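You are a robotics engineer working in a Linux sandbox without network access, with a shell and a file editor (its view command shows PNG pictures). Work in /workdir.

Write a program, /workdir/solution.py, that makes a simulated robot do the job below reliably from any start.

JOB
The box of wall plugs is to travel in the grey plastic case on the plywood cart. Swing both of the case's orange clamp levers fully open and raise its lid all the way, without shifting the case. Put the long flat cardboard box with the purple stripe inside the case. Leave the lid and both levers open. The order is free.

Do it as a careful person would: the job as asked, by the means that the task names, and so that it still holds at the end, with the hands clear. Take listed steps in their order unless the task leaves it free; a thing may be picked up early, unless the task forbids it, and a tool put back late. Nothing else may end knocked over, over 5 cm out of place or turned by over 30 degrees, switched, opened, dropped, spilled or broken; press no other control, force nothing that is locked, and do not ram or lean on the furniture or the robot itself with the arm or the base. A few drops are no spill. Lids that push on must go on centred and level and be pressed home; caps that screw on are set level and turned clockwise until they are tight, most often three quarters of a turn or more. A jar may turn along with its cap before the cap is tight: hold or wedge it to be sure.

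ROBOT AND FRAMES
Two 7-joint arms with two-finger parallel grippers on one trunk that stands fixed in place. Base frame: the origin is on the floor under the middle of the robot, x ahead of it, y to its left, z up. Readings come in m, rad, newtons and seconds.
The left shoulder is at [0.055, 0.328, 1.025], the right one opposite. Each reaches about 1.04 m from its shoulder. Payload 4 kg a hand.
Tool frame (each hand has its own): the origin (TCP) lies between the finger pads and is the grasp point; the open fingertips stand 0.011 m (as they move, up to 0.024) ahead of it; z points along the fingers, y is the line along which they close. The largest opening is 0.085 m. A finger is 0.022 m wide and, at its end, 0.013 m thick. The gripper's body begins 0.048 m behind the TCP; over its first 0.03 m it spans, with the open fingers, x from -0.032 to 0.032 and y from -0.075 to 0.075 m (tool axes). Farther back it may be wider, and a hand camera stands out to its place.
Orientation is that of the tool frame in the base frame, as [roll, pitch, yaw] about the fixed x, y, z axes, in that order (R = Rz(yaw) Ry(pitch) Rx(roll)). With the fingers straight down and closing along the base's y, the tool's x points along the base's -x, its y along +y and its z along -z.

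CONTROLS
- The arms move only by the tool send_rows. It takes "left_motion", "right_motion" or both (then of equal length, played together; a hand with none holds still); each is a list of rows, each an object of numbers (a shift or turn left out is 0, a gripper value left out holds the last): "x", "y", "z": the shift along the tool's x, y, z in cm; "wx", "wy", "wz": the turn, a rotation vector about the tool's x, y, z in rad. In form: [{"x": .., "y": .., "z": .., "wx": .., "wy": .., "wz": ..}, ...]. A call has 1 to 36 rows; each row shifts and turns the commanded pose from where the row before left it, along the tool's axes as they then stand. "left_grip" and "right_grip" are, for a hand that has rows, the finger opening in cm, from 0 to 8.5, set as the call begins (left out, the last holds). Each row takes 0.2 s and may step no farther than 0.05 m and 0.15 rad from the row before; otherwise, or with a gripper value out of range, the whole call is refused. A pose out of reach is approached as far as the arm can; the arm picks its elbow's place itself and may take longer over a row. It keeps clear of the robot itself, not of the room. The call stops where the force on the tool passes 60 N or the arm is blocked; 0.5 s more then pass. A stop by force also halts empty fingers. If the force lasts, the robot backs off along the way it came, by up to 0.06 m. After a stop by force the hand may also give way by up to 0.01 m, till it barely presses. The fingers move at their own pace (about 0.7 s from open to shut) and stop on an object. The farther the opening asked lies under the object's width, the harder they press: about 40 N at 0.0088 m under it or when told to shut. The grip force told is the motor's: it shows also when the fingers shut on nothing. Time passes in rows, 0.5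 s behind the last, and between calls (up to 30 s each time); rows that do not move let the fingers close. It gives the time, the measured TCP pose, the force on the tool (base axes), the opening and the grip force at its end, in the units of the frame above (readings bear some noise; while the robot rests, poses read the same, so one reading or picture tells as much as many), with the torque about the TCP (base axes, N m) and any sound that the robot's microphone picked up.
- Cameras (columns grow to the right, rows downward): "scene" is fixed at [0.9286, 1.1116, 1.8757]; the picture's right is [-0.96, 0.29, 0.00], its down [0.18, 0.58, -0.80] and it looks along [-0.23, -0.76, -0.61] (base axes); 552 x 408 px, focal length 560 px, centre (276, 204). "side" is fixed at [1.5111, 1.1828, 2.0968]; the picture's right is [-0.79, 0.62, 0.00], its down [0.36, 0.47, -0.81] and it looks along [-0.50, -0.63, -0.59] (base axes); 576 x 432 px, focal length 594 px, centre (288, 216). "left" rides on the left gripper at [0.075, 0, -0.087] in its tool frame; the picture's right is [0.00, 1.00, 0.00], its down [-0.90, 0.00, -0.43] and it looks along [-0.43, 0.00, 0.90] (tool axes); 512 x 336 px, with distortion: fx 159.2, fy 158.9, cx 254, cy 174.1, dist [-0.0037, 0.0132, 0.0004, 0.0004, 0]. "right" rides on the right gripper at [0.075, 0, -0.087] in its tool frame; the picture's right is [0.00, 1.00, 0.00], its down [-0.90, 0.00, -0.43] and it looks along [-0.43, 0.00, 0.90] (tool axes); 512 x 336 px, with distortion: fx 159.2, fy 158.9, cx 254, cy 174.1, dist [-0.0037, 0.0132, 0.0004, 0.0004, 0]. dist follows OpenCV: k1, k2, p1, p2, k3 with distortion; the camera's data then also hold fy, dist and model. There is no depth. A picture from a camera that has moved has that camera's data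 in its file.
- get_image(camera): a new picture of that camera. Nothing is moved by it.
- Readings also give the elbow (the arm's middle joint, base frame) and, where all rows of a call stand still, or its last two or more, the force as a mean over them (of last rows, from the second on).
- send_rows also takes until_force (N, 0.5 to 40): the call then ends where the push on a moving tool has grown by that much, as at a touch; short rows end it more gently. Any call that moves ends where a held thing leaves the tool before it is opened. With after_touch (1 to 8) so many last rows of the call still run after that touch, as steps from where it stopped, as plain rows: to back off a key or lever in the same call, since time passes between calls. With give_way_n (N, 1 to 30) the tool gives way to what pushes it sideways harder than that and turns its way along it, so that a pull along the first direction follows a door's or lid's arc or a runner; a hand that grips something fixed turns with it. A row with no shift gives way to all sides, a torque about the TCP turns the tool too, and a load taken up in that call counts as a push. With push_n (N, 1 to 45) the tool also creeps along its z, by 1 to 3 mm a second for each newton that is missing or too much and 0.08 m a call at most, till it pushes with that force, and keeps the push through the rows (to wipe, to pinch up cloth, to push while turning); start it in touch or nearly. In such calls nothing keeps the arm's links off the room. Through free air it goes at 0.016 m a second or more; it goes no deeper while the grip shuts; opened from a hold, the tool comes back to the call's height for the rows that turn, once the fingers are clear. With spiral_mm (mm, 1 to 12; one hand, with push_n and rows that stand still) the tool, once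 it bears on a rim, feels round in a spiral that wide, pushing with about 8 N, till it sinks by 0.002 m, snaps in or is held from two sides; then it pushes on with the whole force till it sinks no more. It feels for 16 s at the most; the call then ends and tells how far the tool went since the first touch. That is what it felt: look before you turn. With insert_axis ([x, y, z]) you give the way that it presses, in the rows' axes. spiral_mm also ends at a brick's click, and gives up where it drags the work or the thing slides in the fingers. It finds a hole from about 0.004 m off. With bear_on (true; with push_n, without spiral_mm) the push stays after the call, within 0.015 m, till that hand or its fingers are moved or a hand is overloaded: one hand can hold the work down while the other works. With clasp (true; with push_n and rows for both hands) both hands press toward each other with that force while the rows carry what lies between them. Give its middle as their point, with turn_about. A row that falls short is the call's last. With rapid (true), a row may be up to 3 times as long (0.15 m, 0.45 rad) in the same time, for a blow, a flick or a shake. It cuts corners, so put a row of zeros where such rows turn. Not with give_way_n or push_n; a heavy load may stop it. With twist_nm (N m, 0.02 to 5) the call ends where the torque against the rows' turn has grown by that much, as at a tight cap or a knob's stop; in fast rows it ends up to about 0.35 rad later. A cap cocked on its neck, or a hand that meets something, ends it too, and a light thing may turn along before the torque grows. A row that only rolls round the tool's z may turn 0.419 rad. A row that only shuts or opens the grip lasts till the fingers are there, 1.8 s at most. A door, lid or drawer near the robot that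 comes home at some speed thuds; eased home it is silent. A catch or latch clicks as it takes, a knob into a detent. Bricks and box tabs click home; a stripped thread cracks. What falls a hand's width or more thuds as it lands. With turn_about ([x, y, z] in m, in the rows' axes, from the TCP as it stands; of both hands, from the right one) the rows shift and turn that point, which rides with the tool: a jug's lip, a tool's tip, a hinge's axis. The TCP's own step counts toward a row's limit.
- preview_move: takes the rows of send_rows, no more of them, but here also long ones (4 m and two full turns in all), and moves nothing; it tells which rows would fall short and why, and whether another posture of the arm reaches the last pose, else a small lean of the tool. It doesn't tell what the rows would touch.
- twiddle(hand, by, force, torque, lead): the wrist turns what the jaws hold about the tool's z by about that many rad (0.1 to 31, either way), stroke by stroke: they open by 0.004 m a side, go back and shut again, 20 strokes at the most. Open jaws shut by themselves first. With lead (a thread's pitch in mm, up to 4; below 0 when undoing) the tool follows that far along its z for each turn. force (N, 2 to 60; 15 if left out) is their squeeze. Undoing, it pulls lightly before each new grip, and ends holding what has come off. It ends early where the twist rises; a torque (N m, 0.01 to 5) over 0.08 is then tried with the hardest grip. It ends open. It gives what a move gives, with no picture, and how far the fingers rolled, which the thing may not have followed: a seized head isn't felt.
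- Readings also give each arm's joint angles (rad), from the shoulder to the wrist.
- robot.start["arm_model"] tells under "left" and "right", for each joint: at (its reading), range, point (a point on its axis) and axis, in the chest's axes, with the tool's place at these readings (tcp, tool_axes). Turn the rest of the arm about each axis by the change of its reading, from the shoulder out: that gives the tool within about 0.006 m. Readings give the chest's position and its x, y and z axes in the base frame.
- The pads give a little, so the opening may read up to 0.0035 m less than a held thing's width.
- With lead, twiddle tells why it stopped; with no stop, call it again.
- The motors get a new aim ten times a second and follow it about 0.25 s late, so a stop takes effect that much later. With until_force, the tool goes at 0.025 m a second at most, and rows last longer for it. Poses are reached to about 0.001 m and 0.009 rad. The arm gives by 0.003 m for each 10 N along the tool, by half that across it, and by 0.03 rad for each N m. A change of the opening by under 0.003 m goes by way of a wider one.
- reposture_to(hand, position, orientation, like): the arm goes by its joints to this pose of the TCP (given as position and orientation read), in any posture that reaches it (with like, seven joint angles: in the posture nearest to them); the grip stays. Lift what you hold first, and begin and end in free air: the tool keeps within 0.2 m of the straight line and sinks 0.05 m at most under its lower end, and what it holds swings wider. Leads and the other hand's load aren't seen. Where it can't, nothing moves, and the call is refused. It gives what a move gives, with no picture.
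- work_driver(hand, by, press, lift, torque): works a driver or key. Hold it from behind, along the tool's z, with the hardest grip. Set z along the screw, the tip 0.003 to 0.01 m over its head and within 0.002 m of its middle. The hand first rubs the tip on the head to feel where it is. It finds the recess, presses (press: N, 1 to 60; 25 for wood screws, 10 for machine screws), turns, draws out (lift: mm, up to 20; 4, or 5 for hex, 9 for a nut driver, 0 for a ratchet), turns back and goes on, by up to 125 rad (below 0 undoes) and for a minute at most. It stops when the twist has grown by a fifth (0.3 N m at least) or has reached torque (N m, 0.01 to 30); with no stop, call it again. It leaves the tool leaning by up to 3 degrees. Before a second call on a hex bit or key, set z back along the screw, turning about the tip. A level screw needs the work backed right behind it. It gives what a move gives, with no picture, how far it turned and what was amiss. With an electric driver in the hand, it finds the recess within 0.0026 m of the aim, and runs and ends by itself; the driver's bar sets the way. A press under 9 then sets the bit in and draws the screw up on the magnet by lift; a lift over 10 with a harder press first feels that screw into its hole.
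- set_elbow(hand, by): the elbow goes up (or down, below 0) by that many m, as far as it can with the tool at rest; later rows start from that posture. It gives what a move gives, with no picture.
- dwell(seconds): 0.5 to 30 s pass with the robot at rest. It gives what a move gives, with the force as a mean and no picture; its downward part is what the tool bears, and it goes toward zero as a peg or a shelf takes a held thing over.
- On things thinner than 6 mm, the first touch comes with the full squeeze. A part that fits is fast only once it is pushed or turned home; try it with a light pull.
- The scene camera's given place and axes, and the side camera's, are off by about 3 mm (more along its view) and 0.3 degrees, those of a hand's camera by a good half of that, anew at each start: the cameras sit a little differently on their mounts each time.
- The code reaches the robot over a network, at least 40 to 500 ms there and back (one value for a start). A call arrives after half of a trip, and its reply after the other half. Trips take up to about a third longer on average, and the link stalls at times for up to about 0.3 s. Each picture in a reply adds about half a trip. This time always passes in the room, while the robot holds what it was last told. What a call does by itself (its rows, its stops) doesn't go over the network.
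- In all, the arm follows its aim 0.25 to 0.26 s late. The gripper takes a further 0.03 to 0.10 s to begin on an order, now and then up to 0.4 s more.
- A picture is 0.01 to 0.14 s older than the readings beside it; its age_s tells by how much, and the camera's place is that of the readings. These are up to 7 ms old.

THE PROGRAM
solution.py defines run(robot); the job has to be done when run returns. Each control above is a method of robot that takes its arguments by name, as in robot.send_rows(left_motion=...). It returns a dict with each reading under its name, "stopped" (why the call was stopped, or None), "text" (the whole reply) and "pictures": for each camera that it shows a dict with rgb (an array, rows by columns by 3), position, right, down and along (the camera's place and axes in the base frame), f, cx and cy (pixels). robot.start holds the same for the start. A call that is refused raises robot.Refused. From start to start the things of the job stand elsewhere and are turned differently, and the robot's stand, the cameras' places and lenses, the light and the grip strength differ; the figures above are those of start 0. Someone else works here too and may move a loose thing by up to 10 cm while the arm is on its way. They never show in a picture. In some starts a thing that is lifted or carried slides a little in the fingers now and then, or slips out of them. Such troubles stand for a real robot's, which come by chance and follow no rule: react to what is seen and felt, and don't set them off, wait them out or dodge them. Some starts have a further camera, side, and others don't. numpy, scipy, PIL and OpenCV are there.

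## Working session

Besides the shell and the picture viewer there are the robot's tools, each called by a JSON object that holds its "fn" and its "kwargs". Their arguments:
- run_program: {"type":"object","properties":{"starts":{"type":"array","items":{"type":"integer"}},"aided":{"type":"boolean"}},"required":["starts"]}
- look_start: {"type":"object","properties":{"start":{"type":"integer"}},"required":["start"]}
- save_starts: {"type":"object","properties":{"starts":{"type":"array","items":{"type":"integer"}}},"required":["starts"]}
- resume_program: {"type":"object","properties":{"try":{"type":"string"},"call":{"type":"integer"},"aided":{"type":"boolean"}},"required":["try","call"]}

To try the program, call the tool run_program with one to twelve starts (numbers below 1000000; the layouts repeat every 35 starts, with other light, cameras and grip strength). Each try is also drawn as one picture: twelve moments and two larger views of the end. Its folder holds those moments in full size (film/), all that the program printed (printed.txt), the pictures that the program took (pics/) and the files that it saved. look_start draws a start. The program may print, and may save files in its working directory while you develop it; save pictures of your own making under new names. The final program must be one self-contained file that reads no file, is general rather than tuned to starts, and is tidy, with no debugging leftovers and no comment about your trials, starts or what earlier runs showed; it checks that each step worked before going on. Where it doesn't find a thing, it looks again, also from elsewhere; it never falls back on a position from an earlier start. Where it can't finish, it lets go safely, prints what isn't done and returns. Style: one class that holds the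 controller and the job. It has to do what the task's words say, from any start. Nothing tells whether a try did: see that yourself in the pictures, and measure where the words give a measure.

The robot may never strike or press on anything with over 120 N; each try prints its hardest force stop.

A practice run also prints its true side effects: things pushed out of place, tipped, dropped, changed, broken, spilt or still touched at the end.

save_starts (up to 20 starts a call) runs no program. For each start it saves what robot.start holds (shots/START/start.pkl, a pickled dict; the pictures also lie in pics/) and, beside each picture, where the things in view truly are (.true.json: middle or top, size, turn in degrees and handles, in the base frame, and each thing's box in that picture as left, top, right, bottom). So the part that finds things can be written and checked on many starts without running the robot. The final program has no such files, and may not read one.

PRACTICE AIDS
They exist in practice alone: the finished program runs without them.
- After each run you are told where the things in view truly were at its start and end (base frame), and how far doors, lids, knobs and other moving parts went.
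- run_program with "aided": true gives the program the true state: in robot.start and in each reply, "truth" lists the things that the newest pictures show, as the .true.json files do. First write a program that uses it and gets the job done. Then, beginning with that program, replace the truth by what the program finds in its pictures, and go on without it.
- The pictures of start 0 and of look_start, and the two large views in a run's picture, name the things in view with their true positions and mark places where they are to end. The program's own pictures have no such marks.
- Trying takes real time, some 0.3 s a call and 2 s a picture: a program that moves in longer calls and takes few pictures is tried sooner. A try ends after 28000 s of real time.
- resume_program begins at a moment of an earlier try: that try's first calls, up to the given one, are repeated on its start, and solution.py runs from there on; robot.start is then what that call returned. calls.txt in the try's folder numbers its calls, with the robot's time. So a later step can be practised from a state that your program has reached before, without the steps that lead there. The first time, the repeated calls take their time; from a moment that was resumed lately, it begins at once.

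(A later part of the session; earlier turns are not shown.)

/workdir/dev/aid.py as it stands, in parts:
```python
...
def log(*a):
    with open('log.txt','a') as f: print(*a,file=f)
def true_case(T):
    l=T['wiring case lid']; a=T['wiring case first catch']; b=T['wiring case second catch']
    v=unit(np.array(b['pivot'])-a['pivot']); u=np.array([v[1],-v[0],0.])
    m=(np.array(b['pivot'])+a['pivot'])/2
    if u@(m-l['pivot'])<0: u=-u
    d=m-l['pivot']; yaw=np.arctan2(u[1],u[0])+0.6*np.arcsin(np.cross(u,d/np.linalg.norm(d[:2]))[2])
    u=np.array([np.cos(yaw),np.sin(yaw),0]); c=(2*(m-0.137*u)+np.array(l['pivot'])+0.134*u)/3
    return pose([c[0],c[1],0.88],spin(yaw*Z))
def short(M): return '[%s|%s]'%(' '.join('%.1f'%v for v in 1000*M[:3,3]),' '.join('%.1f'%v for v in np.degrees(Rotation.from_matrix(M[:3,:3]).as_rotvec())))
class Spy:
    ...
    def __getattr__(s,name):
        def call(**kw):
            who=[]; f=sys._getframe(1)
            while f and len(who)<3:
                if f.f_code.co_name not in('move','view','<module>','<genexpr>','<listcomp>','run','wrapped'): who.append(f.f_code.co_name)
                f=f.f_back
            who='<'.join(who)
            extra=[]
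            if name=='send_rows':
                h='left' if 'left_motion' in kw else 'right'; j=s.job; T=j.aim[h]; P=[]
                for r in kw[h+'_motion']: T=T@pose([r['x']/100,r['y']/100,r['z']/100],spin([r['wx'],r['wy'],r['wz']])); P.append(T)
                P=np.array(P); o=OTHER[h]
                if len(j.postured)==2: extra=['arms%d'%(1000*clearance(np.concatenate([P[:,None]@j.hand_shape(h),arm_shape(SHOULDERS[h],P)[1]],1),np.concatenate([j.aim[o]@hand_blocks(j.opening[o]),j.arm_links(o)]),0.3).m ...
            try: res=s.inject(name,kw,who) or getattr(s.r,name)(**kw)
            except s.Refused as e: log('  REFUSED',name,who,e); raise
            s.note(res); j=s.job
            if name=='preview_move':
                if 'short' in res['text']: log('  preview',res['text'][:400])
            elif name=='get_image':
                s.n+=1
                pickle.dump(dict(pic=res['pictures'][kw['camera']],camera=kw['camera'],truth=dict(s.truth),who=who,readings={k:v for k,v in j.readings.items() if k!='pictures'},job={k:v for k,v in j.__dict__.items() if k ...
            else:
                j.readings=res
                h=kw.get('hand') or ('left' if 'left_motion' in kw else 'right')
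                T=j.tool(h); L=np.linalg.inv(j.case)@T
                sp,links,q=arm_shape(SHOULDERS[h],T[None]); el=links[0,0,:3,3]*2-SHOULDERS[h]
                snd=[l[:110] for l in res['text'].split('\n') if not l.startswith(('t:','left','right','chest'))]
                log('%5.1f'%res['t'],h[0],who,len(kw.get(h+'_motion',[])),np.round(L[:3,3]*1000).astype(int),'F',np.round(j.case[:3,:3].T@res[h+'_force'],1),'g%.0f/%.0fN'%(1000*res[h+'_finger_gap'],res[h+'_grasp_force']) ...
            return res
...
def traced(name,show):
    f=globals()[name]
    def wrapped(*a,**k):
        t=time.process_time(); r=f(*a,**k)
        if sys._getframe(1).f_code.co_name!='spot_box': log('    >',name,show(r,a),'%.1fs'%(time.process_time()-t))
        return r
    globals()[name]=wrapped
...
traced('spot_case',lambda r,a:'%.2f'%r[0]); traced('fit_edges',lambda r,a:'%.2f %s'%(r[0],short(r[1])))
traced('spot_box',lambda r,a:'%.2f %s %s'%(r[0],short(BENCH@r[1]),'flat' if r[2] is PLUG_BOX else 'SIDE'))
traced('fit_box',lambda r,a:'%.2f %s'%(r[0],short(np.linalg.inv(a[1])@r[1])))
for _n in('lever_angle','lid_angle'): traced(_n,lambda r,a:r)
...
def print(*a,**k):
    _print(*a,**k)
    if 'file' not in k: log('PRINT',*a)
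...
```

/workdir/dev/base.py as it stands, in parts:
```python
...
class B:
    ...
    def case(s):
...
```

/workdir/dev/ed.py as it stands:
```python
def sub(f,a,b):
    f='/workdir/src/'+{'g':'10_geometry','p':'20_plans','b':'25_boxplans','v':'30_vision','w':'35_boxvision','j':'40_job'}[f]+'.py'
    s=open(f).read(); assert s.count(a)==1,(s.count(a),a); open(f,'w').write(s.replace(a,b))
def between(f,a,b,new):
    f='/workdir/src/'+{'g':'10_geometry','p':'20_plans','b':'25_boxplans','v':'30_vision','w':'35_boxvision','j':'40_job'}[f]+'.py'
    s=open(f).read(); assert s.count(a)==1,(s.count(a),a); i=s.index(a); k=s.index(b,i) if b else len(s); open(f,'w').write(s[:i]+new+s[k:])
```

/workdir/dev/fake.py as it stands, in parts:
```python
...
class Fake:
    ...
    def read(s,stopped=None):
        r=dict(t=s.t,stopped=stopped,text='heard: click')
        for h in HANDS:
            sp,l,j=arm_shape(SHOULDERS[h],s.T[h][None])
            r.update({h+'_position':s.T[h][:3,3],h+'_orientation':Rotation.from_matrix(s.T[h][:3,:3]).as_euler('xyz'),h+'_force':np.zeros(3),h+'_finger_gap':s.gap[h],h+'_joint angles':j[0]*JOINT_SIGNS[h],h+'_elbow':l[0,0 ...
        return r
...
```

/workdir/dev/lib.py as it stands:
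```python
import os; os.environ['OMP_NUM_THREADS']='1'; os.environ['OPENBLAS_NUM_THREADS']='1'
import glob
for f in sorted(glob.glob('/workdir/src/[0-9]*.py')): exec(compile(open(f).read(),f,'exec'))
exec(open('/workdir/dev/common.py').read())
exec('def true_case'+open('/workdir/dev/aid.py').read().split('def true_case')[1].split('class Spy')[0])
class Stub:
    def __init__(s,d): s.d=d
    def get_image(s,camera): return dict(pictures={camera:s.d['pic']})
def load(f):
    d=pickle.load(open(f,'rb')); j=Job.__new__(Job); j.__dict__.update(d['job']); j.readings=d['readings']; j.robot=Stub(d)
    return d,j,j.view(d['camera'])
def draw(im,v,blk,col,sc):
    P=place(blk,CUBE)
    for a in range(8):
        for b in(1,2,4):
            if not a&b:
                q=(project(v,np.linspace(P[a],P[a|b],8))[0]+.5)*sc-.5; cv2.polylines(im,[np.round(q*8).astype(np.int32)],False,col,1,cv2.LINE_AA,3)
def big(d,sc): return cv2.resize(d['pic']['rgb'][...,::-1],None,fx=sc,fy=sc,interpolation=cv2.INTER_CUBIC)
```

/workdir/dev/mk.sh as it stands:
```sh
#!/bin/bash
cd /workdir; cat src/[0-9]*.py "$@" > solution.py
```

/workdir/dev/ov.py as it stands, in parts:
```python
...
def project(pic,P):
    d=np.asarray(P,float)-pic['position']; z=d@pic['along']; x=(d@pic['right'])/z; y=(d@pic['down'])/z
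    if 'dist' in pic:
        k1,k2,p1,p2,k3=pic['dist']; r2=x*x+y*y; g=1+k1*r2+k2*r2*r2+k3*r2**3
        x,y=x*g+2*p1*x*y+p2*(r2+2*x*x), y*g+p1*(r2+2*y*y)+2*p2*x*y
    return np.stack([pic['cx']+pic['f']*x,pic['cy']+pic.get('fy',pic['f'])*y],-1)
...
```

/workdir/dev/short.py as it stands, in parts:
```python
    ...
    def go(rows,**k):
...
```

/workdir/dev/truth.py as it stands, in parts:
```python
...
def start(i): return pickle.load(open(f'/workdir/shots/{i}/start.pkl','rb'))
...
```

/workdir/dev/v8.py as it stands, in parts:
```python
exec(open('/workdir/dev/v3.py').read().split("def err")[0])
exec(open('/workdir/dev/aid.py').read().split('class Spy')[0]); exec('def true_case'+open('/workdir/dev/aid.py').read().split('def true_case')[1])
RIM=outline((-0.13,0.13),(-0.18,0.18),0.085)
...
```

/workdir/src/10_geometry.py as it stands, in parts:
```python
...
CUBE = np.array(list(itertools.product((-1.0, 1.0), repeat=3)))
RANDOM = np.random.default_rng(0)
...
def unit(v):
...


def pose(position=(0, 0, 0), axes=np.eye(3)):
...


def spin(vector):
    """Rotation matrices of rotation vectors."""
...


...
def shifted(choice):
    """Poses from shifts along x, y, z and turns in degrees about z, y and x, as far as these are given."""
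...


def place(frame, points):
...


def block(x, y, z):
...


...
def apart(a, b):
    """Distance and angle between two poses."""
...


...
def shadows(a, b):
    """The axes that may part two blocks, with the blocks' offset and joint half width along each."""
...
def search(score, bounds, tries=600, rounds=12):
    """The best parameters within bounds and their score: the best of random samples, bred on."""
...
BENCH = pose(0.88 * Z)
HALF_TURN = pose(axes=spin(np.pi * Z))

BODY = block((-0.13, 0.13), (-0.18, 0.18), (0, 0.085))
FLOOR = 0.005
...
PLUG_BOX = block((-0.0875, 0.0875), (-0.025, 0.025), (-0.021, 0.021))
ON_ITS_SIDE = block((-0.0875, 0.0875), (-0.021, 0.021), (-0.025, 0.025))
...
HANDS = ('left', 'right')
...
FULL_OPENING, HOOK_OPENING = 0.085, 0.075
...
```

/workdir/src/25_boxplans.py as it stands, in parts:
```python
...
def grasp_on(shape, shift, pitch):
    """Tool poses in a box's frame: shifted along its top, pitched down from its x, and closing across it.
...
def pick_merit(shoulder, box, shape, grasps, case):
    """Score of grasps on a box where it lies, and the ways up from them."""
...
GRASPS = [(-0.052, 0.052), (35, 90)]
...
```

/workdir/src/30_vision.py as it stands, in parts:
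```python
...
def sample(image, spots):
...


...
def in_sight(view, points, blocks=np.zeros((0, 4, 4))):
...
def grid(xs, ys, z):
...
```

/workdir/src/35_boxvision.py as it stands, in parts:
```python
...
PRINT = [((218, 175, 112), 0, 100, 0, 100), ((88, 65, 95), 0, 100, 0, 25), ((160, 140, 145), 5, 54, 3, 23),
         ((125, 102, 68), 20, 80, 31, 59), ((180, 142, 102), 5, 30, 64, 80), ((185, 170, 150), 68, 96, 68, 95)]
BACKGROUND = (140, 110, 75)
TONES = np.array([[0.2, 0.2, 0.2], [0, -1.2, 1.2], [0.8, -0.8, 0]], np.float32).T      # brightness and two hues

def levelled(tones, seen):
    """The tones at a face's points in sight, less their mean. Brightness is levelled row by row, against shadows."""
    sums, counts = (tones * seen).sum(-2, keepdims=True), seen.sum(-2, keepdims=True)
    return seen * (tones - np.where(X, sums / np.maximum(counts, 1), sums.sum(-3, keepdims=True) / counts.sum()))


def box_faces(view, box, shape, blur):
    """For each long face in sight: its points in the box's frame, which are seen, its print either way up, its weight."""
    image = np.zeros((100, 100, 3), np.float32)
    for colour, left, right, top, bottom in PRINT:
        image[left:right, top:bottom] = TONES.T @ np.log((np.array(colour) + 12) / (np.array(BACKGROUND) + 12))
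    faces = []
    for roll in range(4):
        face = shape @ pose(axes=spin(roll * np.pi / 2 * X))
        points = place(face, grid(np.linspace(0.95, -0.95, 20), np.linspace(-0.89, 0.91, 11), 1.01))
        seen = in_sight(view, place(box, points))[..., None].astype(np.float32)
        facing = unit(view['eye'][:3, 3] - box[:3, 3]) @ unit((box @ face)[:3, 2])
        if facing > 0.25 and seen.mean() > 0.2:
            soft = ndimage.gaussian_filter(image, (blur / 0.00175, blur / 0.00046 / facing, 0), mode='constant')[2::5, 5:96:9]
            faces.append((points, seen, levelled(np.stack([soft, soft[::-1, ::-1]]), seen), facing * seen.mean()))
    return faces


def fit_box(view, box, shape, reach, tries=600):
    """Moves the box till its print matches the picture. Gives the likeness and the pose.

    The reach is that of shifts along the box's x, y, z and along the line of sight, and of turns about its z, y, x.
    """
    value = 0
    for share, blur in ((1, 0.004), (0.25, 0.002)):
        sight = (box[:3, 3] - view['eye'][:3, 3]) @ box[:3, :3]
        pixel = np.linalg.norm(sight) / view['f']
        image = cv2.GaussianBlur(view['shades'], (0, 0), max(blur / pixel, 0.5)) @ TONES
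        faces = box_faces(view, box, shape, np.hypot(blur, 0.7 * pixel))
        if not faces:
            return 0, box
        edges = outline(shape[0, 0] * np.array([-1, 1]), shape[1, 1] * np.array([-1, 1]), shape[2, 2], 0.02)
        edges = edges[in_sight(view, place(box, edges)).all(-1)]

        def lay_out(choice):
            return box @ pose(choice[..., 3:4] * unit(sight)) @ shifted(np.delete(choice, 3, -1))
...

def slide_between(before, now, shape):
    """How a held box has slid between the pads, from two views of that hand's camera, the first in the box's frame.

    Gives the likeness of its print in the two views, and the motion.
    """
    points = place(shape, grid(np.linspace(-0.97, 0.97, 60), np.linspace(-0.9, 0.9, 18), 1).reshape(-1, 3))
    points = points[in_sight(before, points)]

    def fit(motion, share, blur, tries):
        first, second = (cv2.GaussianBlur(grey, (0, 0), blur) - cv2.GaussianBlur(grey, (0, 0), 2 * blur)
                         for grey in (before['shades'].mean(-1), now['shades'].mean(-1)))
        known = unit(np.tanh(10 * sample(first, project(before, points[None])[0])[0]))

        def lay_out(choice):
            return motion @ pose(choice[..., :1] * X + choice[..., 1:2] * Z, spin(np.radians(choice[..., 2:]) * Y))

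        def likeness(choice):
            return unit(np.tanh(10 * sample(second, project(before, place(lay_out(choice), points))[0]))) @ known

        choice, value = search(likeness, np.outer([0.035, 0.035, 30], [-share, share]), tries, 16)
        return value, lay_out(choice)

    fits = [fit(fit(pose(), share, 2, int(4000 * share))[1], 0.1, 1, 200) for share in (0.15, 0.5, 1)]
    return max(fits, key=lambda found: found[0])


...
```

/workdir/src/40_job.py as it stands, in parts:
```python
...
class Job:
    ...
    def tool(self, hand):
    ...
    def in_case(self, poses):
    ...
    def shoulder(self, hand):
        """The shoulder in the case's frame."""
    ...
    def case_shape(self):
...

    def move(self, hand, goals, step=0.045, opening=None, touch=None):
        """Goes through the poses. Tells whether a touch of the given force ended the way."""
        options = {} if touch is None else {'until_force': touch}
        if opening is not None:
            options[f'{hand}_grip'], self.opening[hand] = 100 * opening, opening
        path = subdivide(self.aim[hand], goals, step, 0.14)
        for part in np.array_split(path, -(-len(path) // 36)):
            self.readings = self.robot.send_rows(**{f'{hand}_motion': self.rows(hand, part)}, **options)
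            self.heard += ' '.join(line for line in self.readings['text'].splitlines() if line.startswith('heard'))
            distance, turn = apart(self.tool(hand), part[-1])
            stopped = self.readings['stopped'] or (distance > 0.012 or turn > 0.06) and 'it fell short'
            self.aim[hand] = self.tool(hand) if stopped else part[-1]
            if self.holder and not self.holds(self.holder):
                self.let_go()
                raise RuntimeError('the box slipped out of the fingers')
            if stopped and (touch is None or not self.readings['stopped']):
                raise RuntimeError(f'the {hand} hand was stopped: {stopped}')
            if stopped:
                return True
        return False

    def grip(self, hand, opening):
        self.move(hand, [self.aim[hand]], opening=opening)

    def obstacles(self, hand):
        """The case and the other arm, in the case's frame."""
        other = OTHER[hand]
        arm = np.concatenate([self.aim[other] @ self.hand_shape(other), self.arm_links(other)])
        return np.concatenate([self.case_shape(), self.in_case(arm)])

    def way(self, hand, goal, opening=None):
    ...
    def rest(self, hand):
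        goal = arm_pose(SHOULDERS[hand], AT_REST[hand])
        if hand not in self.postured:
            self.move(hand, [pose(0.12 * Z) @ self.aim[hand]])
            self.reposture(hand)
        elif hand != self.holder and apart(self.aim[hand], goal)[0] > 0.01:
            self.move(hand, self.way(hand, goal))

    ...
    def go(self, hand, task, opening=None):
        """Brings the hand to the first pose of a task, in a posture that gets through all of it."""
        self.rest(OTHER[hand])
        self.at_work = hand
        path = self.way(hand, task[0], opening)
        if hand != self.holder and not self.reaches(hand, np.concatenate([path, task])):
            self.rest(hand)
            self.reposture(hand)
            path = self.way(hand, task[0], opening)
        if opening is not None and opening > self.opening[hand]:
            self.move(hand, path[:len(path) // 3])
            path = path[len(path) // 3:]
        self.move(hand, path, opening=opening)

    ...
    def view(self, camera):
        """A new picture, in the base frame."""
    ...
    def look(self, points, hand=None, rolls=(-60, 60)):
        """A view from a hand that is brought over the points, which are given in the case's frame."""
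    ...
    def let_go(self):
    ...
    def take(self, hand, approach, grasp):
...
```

```bash
cd /workdir && cat > dev/t3.py <<'E'
exec(open('/workdir/dev/lib.py').read())
import sys
for run in sorted(glob.glob('/workdir/runs/'+sys.argv[1])):
  out=[]
  for f in sorted(glob.glob(run+'/p*.pkl'),key=lambda f:int(f.split('/p')[-1].split('_')[0]))[:26]:
    d=pickle.load(open(f,'rb')); h=d['camera']
    if h not in HANDS: continue
    r=d['readings']; T=pose(r[h+'_position'],Rotation.from_euler('xyz',r[h+'_orientation']).as_matrix())
    a,b=apart(T,d['job']['aim'][h]); out.append('%s%.0f/%.0f'%(h[0],1000*a,1000*b))
  print(run[-11:],*out)
E
python dev/t3.py '02[238]_*'
```

```text
022_start25 r2/6 r1/4 r2/7 r3/4 r2/4 r2/2 r2/7 r4/9 l1/1 l3/3 l2/3 l2/4 r2/8 r2/7 r1/8
022_start36 r3/6 r4/4 r3/7 r1/4 r2/2 r1/9 r1/5 l2/6 l1/4 l1/4 l1/9 l1/5 l2/7 l2/5
022_start37 r1/5 r1/1 r2/5 r2/6 r3/3 r2/7 r3/12 l3/5 l1/6 l2/7 l3/7 r1/9 r2/10 r2/8
022_start39 r3/3 r1/4 r2/3 r1/3 r2/3 r2/5 l2/8 l4/8 l3/8 l2/8 l1/10 l1/3
022_start41 r2/13 r1/9 r1/5 r1/6 r2/5 r1/5 r2/7 r4/7 l0/6 l1/6 l1/6 l3/6 l1/9
022_start42 r2/5 r1/2 r2/7 r2/8 r3/6 r1/6 r3/7 l0/4 l3/6 l3/6 l6/7 l2/9
022_start43 r2/5 r4/8 r2/4 r3/3 r3/3 r2/4 r7/5 l3/8 l2/9 l2/10 l4/2 r2/10 r4/9 r1/3
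022_start44 r1/4 r1/6 r2/3 r1/1 l1/5 l2/9 l5/7 l4/8 l4/8 l5/7 l3/4 l2/6
022_start45 r1/5 r2/8 r1/6 r2/4 r2/6 r1/4 r2/3 l1/4 l2/2 l1/2 l2/4 l1/11
022_start46 r1/6 r1/9 r1/2 r1/9 r2/4 r2/3 r1/7 r2/2 l1/4 l1/4 l1/4 l2/5 l2/11
022_start47 r1/8 r1/5 r1/7 r2/2 r1/7 r1/5 r1/3 l3/1 l1/2 l2/0 l1/2 r1/4 r1/8 r2/8
022_start48 r2/9 r3/6 r3/10 r1/6 r1/9 r0/4 r4/8 l2/1 l2/3 l2/5 l3/4 r1/2 r1/7 r1/3
023_start49 r1/6 r1/8 r2/5 r1/4 r2/2 r1/5 r2/8 l2/5 l2/5 l1/5 l4/7 l1/4
023_start50 r2/8 r1/5 r3/5 r1/6 r1/4 r2/8 l1/4 l3/5 l1/4 l1/4 l1/3 l1/8
023_start51 r3/7 r2/8 r3/6 r1/2 l3/4 l1/9 l4/8 l3/6 l3/9 l3/9 l3/5 l1/6
023_start52 r2/8 r1/6 r2/9 r5/9 r3/5 r0/7 r3/9 l4/4 l4/8 l2/9 l2/6 r2/4 r3/8 r2/3
023_start53 r5/4 r5/4 r3/5 r2/3 r3/4 r2/5 l2/6 l1/6 l1/8 l1/6 l3/5 l2/6
023_start54 r3/3 r1/4 r1/2 r3/5 r4/3 r1/9 r3/8 l3/2 l2/5 l3/4 l7/4 l3/1
023_start55 r1/5 r1/2 r2/6 r1/7 r0/9 r1/6 r2/5 l2/3 l2/7 l1/5 l1/3 l2/7
023_start56 r2/4 r0/4 r2/3 r1/4 r2/4 r2/8 r5/7 l2/2 l2/5 l2/3 l3/3 l1/4
023_start59 r1/5 r4/1 r1/4 r1/3 r2/6 r2/3 r3/5 r5/6 l2/8 l2/3 l1/3 l3/5 l3/5
023_start61 r1/7 r2/7 r1/4 r2/4 r3/6 r1/6 r1/5 r4/7 r1/5 r3/4 r2/6 r5/3 l3/7 l2/6 l2/5 l3/2 r3/8 r2/3 r2/7
023_start62 r1/8 r1/7 r4/6 r3/5 l3/5 l2/7 l4/6 l1/5 l2/6 l3/6 l5/2 l2/6
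023_start64 r1/2 r0/1 r1/2 r1/3 r1/6 r3/3 r2/3 r3/6 r2/7 l4/10 l1/11 l2/11 l5/10 l2/11
28_start100 r2/6 r1/5 r1/7 r2/5 r2/5 r1/8 l1/3 l2/7 l1/1 l2/5 l2/5 l3/5 l1/5 l1/3 l1/2 l1/2 l1/5
28_start101 r2/9 r3/5 r2/3 r2/3 r2/3 r1/1 r3/3 r3/4 r3/4 l2/3 l2/4 l1/5 l2/5 l3/7 l2/6 l1/2 l3/5
028_start70 r2/6 r4/7 r2/4 r1/6 r4/6 r1/3 r3/3 r3/12 r5/8 l4/5 l1/5 l2/6 l4/9
028_start72 r3/5 r4/7 r4/4 r2/4 r2/6 r3/5 r1/4 r2/4 l3/1 l3/4 l2/4 l1/4 l2/4 l2/5 r1/6 r1/1 r2/8 r3/3
028_start75 r1/4 r2/7 r2/2 r0/3 r2/1 r1/1 l3/5 l2/5 l4/4 l5/7 l5/7 l1/2 l2/5 l3/5 l2/4 l3/11 l4/14
028_start79 r2/5 r0/6 r3/3 r3/3 r2/2 r2/3 l3/5 l2/7 l2/3 l5/3 l3/4 l2/5 l6/5 l1/7 l2/5 l3/4 l4/7
028_start86 r1/7 r2/3 r2/5 r2/2 r3/4 r3/3 l2/2 l2/6 l3/8 l3/6 l4/3 l3/3 l2/3 l2/9 l3/8 l2/8 l2/4 l2/2
028_start88 r2/1 r1/5 r3/4 r2/10 r1/4 r2/5 r1/4 r3/3 l1/4 l1/7 l1/4 l1/4 l1/2 l3/3 l1/8 l2/7 l1/4 l2/7
028_start93 r3/7 r3/3 r1/6 r1/4 r1/8 r1/3 r2/4 r2/9 l1/3 l2/3 l1/2 l1/2 l2/6 l3/4 l2/5 l3/5 l3/4 l4/2 l2/5 l4/6
028_start97 r3/4 r2/8 r4/7 r2/8 r2/8 r2/7 l6/6 l2/6 l3/6 l4/5 l2/4 l4/4 l1/3 l2/5 l1/7 l1/5 l1/4
```

```bash
cd /workdir && python - <<'E'
import sys; sys.path.insert(0,'dev')
from ed import *
between('w',"def levelled(","def slide_between",'''def levelled(tones, seen):
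    """The tones at a face's points in sight, less their mean. Brightness is levelled row by row, against shadows."""
    sums, counts = (tones * seen).sum(-2, keepdims=True), seen.sum(-2, keepdims=True)
    return seen * (tones - np.where(X, sums / np.maximum(counts, 1), sums.sum(-3, keepdims=True) / counts.sum()))


def box_faces(view, box, blur):
    """For each long face: its block, its points, which of them nothing else hides, and its print either way up."""
    image = np.zeros((100, 100, 3), np.float32)
    for colour, left, right, top, bottom in PRINT:
        image[left:right, top:bottom] = TONES.T @ np.log((np.array(colour) + 12) / (np.array(BACKGROUND) + 12))
    soft = ndimage.gaussian_filter(image, (blur / 0.00175, blur / 0.00038, 0), mode='constant')[2::5, 5:96:9]
    for face in PLUG_BOX @ QUARTER_ROLLS:
        points = place(face, grid(np.linspace(0.95, -0.95, 20), np.linspace(-0.89, 0.91, 11), 1.01))
        seen = in_sight(view, place(box, points))[..., None].astype(np.float32)
        if seen.mean() > 0.2:
            yield face, points, seen, levelled(np.stack([soft, soft[::-1, ::-1]]), seen)


def box_gauge(view, box, blur):
    """A function that tells, for poses near the box's, how much print would show and how much of that matches."""
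    pixel = np.linalg.norm(box[:3, 3] - view['eye'][:3, 3]) / view['f']
    image = cv2.GaussianBlur(view['shades'], (0, 0), max(blur / pixel, 0.5)) @ TONES
    faces = list(box_faces(view, box, np.hypot(blur, 0.7 * pixel)))

    def gauge(boxes):
        shown, matched = np.zeros((2, len(boxes)))
        for face, points, seen, prints in faces:
            normals = (boxes @ face)[:, :3, 2]
            facing = (unit(view['eye'][:3, 3] - boxes[:, :3, 3] - normals) * unit(normals)).sum(-1)
            if (facing > 0.1).any():
                spots, _ = project(view, place(boxes[facing > 0.1, None], points))
                found = levelled(sample(image, spots), seen)[:, None]
                likeness = 2 * (found * prints).sum((2, 3, 4)) / (found ** 2 + prints ** 2).sum((2, 3, 4))
                area = (facing[facing > 0.1] - 0.1) * seen.mean() * np.linalg.norm(face[:3, 1]) / PLUG_BOX[1, 1]
                shown[facing > 0.1] += area
                matched[facing > 0.1] += area * likeness.max(1)
        return shown, matched

    return gauge


def fit_box(views, box, reach, tries=600, blurs=(0.004, 0.002)):
    """Moves the box till its print matches the pictures. Gives the evidence, the likeness and the pose.

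    The reach is that of shifts along the first line of sight and the box's x, y, z, and of turns about its z, y, x.
    """
    for stage, blur in enumerate(blurs):
        gauges = [box_gauge(view, box, blur) for view in views]
        sight = unit(box[:3, 3] - views[0]['eye'][:3, 3])

        def lay_out(choice):
            return pose(choice[:, :1] * sight) @ box @ shifted(choice[:, 1:4]) @ pose(axes=Rotation.from_euler('ZYX', choice[:, 4:], degrees=True).as_matrix())

        def evidence(choice):
            return sum(matched - 0.6 * shown for shown, matched in (gauge(lay_out(choice)) for gauge in gauges))

        choice, value = search(evidence, np.outer(reach, [-1, 1]) / 3 ** stage, tries, 16)
        box = lay_out(choice[None])[0]
    return value, min(matched[0] / max(shown[0], 0.3) for shown, matched in (gauge(box[None]) for gauge in gauges)), box


def spot_box(view):
    """Searches round the purple patches in a view of the bench for the box. Gives the likeness and the pose."""
    points = grid(np.arange(0.2, 1.35, 0.004), np.arange(-0.8, 0.9, 0.004), 0.11)
    red, green, blue = np.moveaxis(sample(view['shades'], project(view, points)[0]), -1, 0)
    purple = (blue - green > 0.12) & (red - green > 0.04) & (blue - red > -0.12)
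    purple[purple] = in_sight(view, points[purple])
    labels = ndimage.label(ndimage.binary_dilation(purple, iterations=3))[0] * purple
    sizes, fits = np.bincount(labels.ravel())[1:], [(0, 0, pose())]
    for label in np.argsort(-sizes)[:3]:
        if sizes[label] < 15 or fits[0][1] > 0.75:
            break
        patch = points[labels == label + 1]
        along = np.linalg.eigh(np.cov(patch[:, :2].T))[1][:, 1]
        guess = pose(patch.mean(0), spin(np.arctan2(along[1], along[0]) * Z))
        depth = 0.09 / abs(unit(patch.mean(0) - view['eye'][:3, 3])[2])
        for roll in QUARTER_ROLLS[:2]:
            fits.append(fit_box([view], guess @ roll, [depth, 0.05, 0.04, 0.04, 14, 14, 14], 2000))
        fits.sort(key=lambda fit: -fit[0])
    return fits[0][1:]


''')
sub('g',"HALF_TURN = pose(axes=spin(np.pi * Z))\n","HALF_TURN = pose(axes=spin(np.pi * Z))\nQUARTER_ROLLS = pose(axes=spin(np.outer(np.arange(4) * np.pi / 2, X)))\n")
E
cat > dev/collect.py <<'E'

class Dev(Job):
    def shots(s):
        T=s.robot.truth['wall plug box']
        for c in s.fixed_cameras: s.view(c)
        T=s.robot.truth['wall plug box']
        B=pose(np.array(T['centre'])+RANDOM.normal(size=3)*0.015,spin(np.radians(T['yaw'])*Z))
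        corners=place(s.in_case(B)@PLUG_BOX,CUBE)
        hand='left' if T['centre'][1]>-0.05 else 'right'
        side=unit(np.cross(corners.mean(0)-s.shoulder(hand),Z))
        for k in (0.2,-0.2): s.look(np.vstack([corners,corners+k*side]),hand)
    def run(s):
        rng=np.random.default_rng(int(np.asarray(s.robot.start['pictures']['scene']['rgb']).sum()))
        for h in HANDS: s.rest(h)
        s.view('scene'); s.case=true_case(s.robot.truth); s.contents=np.array([block((1,2),(1,2),(1,2))])
        for k in range(4):
            s.shots(); T=s.robot.truth['wall plug box']; log('TRUTH',T)
            if k==3 or T['foot_top_z'][1]-T['foot_top_z'][0]>0.075 or T['centre'][2]<0.8: break
            B=pose(T['centre'],spin(np.radians(T['yaw'])*Z)); s.shape=PLUG_BOX if abs(T['tilt']-90)>45 else ON_ITS_SIDE
            h='left'; b=s.in_case(B)
            if (b[:3,3]-s.shoulder(h))@b[:3,0]<0: b=b@HALF_TURN
            c,v=search(lambda c:pick_merit(s.shoulder(h),b,s.shape,grasp_on(s.shape,*c.T),s.case_shape())[0],GRASPS,200,6)
            if v<-6: break
            g=grasp_on(s.shape,*c); w=s.case@pick_merit(s.shoulder(h),b,s.shape,g[None],s.case_shape())[1][0]
            try:
                s.go(h,w[::-1],opening=FULL_OPENING); s.take(h,w[::-1],g)
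            except RuntimeError: break
            s.move(h,w[1:],step=0.02)
            far=k>0 and rng.random()<0.5
            d=np.array([rng.uniform(-0.03,0.01),rng.uniform(-0.3,-0.1) if far else rng.uniform(-0.05,0.03),rng.uniform(-0.05,0.05)])
            G=pose(d*[1,1,0]+w[-1][:3,3],spin(rng.normal(size=3)*[0.15,0.1,0.2])@w[-1][:3,:3])
            try:
                s.move(h,[G,pose(d*Z)@G]); s.let_go(); s.grip(h,0.06); s.move(h,[pose([-0.05,0,0.08])@s.aim[h]])
            except RuntimeError: s.holder=None
            s.rest(h)
E
python - <<'E'
import sys; sys.path.insert(0,'/workdir/dev')
from ed import *
between('j',"    def grip(self, hand, opening):","    def obstacles",'''    def follow(self, hand, way, opening=None):
        """Follows a way through free air and settles at its end, making up for what the arm fell short on the way."""
        self.move(hand, [*way, way[-1], way[-1]], opening=opening, slack=0.04)
        if apart(self.tool(hand), way[-1])[0] > 0.004:
            self.aim[hand] = self.tool(hand)
            self.move(hand, way[-1:])

    def grip(self, hand, opening):
        self.move(hand, [self.aim[hand]], opening=opening)

''')
sub('j',"step=0.045, opening=None, touch=None):","step=0.045, opening=None, touch=None, slack=0.012):")
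sub('j',"(distance > 0.012 or turn > 0.06) and","max(distance, 0.2 * turn) > slack and")
sub('j',"self.move(hand, self.way(hand, goal))","self.follow(hand, self.way(hand, goal))")
sub('j',"self.move(hand, path[:len(path) // 3])","self.move(hand, path[:len(path) // 3], slack=0.04)")
sub('j',"self.move(hand, path, opening=opening)","self.follow(hand, path, opening)")
s=open('/workdir/dev/aid.py').read()
s=s.replace("""traced('spot_box',lambda r,a:'%.2f %s %s'%(r[0],short(BENCH@r[1]),'flat' if r[2] is PLUG_BOX else 'SIDE'))
traced('fit_box',lambda r,a:'%.2f %s'%(r[0],short(np.linalg.inv(a[1])@r[1])))""","""traced('spot_box',lambda r,a:'%.2f %s'%(r[0],short(BENCH@r[1])))
traced('fit_box',lambda r,a:'%.2f %s ev %.2f'%(r[1],short(np.linalg.inv(a[1])@r[2]),r[0]))""")
s=s.replace("not in('move','view',","not in('move','follow','view',")
s=s.replace("'sp%.0f'%(1000*sp[0]),*extra,","'sp%.0f'%(1000*sp[0]),*extra,*(['dev%.0f'%(1000*apart(T,P[-1])[0])] if name=='send_rows' else []),")
open('/workdir/dev/aid.py','w').write(s)
E
cd /workdir; dev/mk.sh dev/aid.py dev/collect.py && python -c "import solution"
```

```text
(no output)
```

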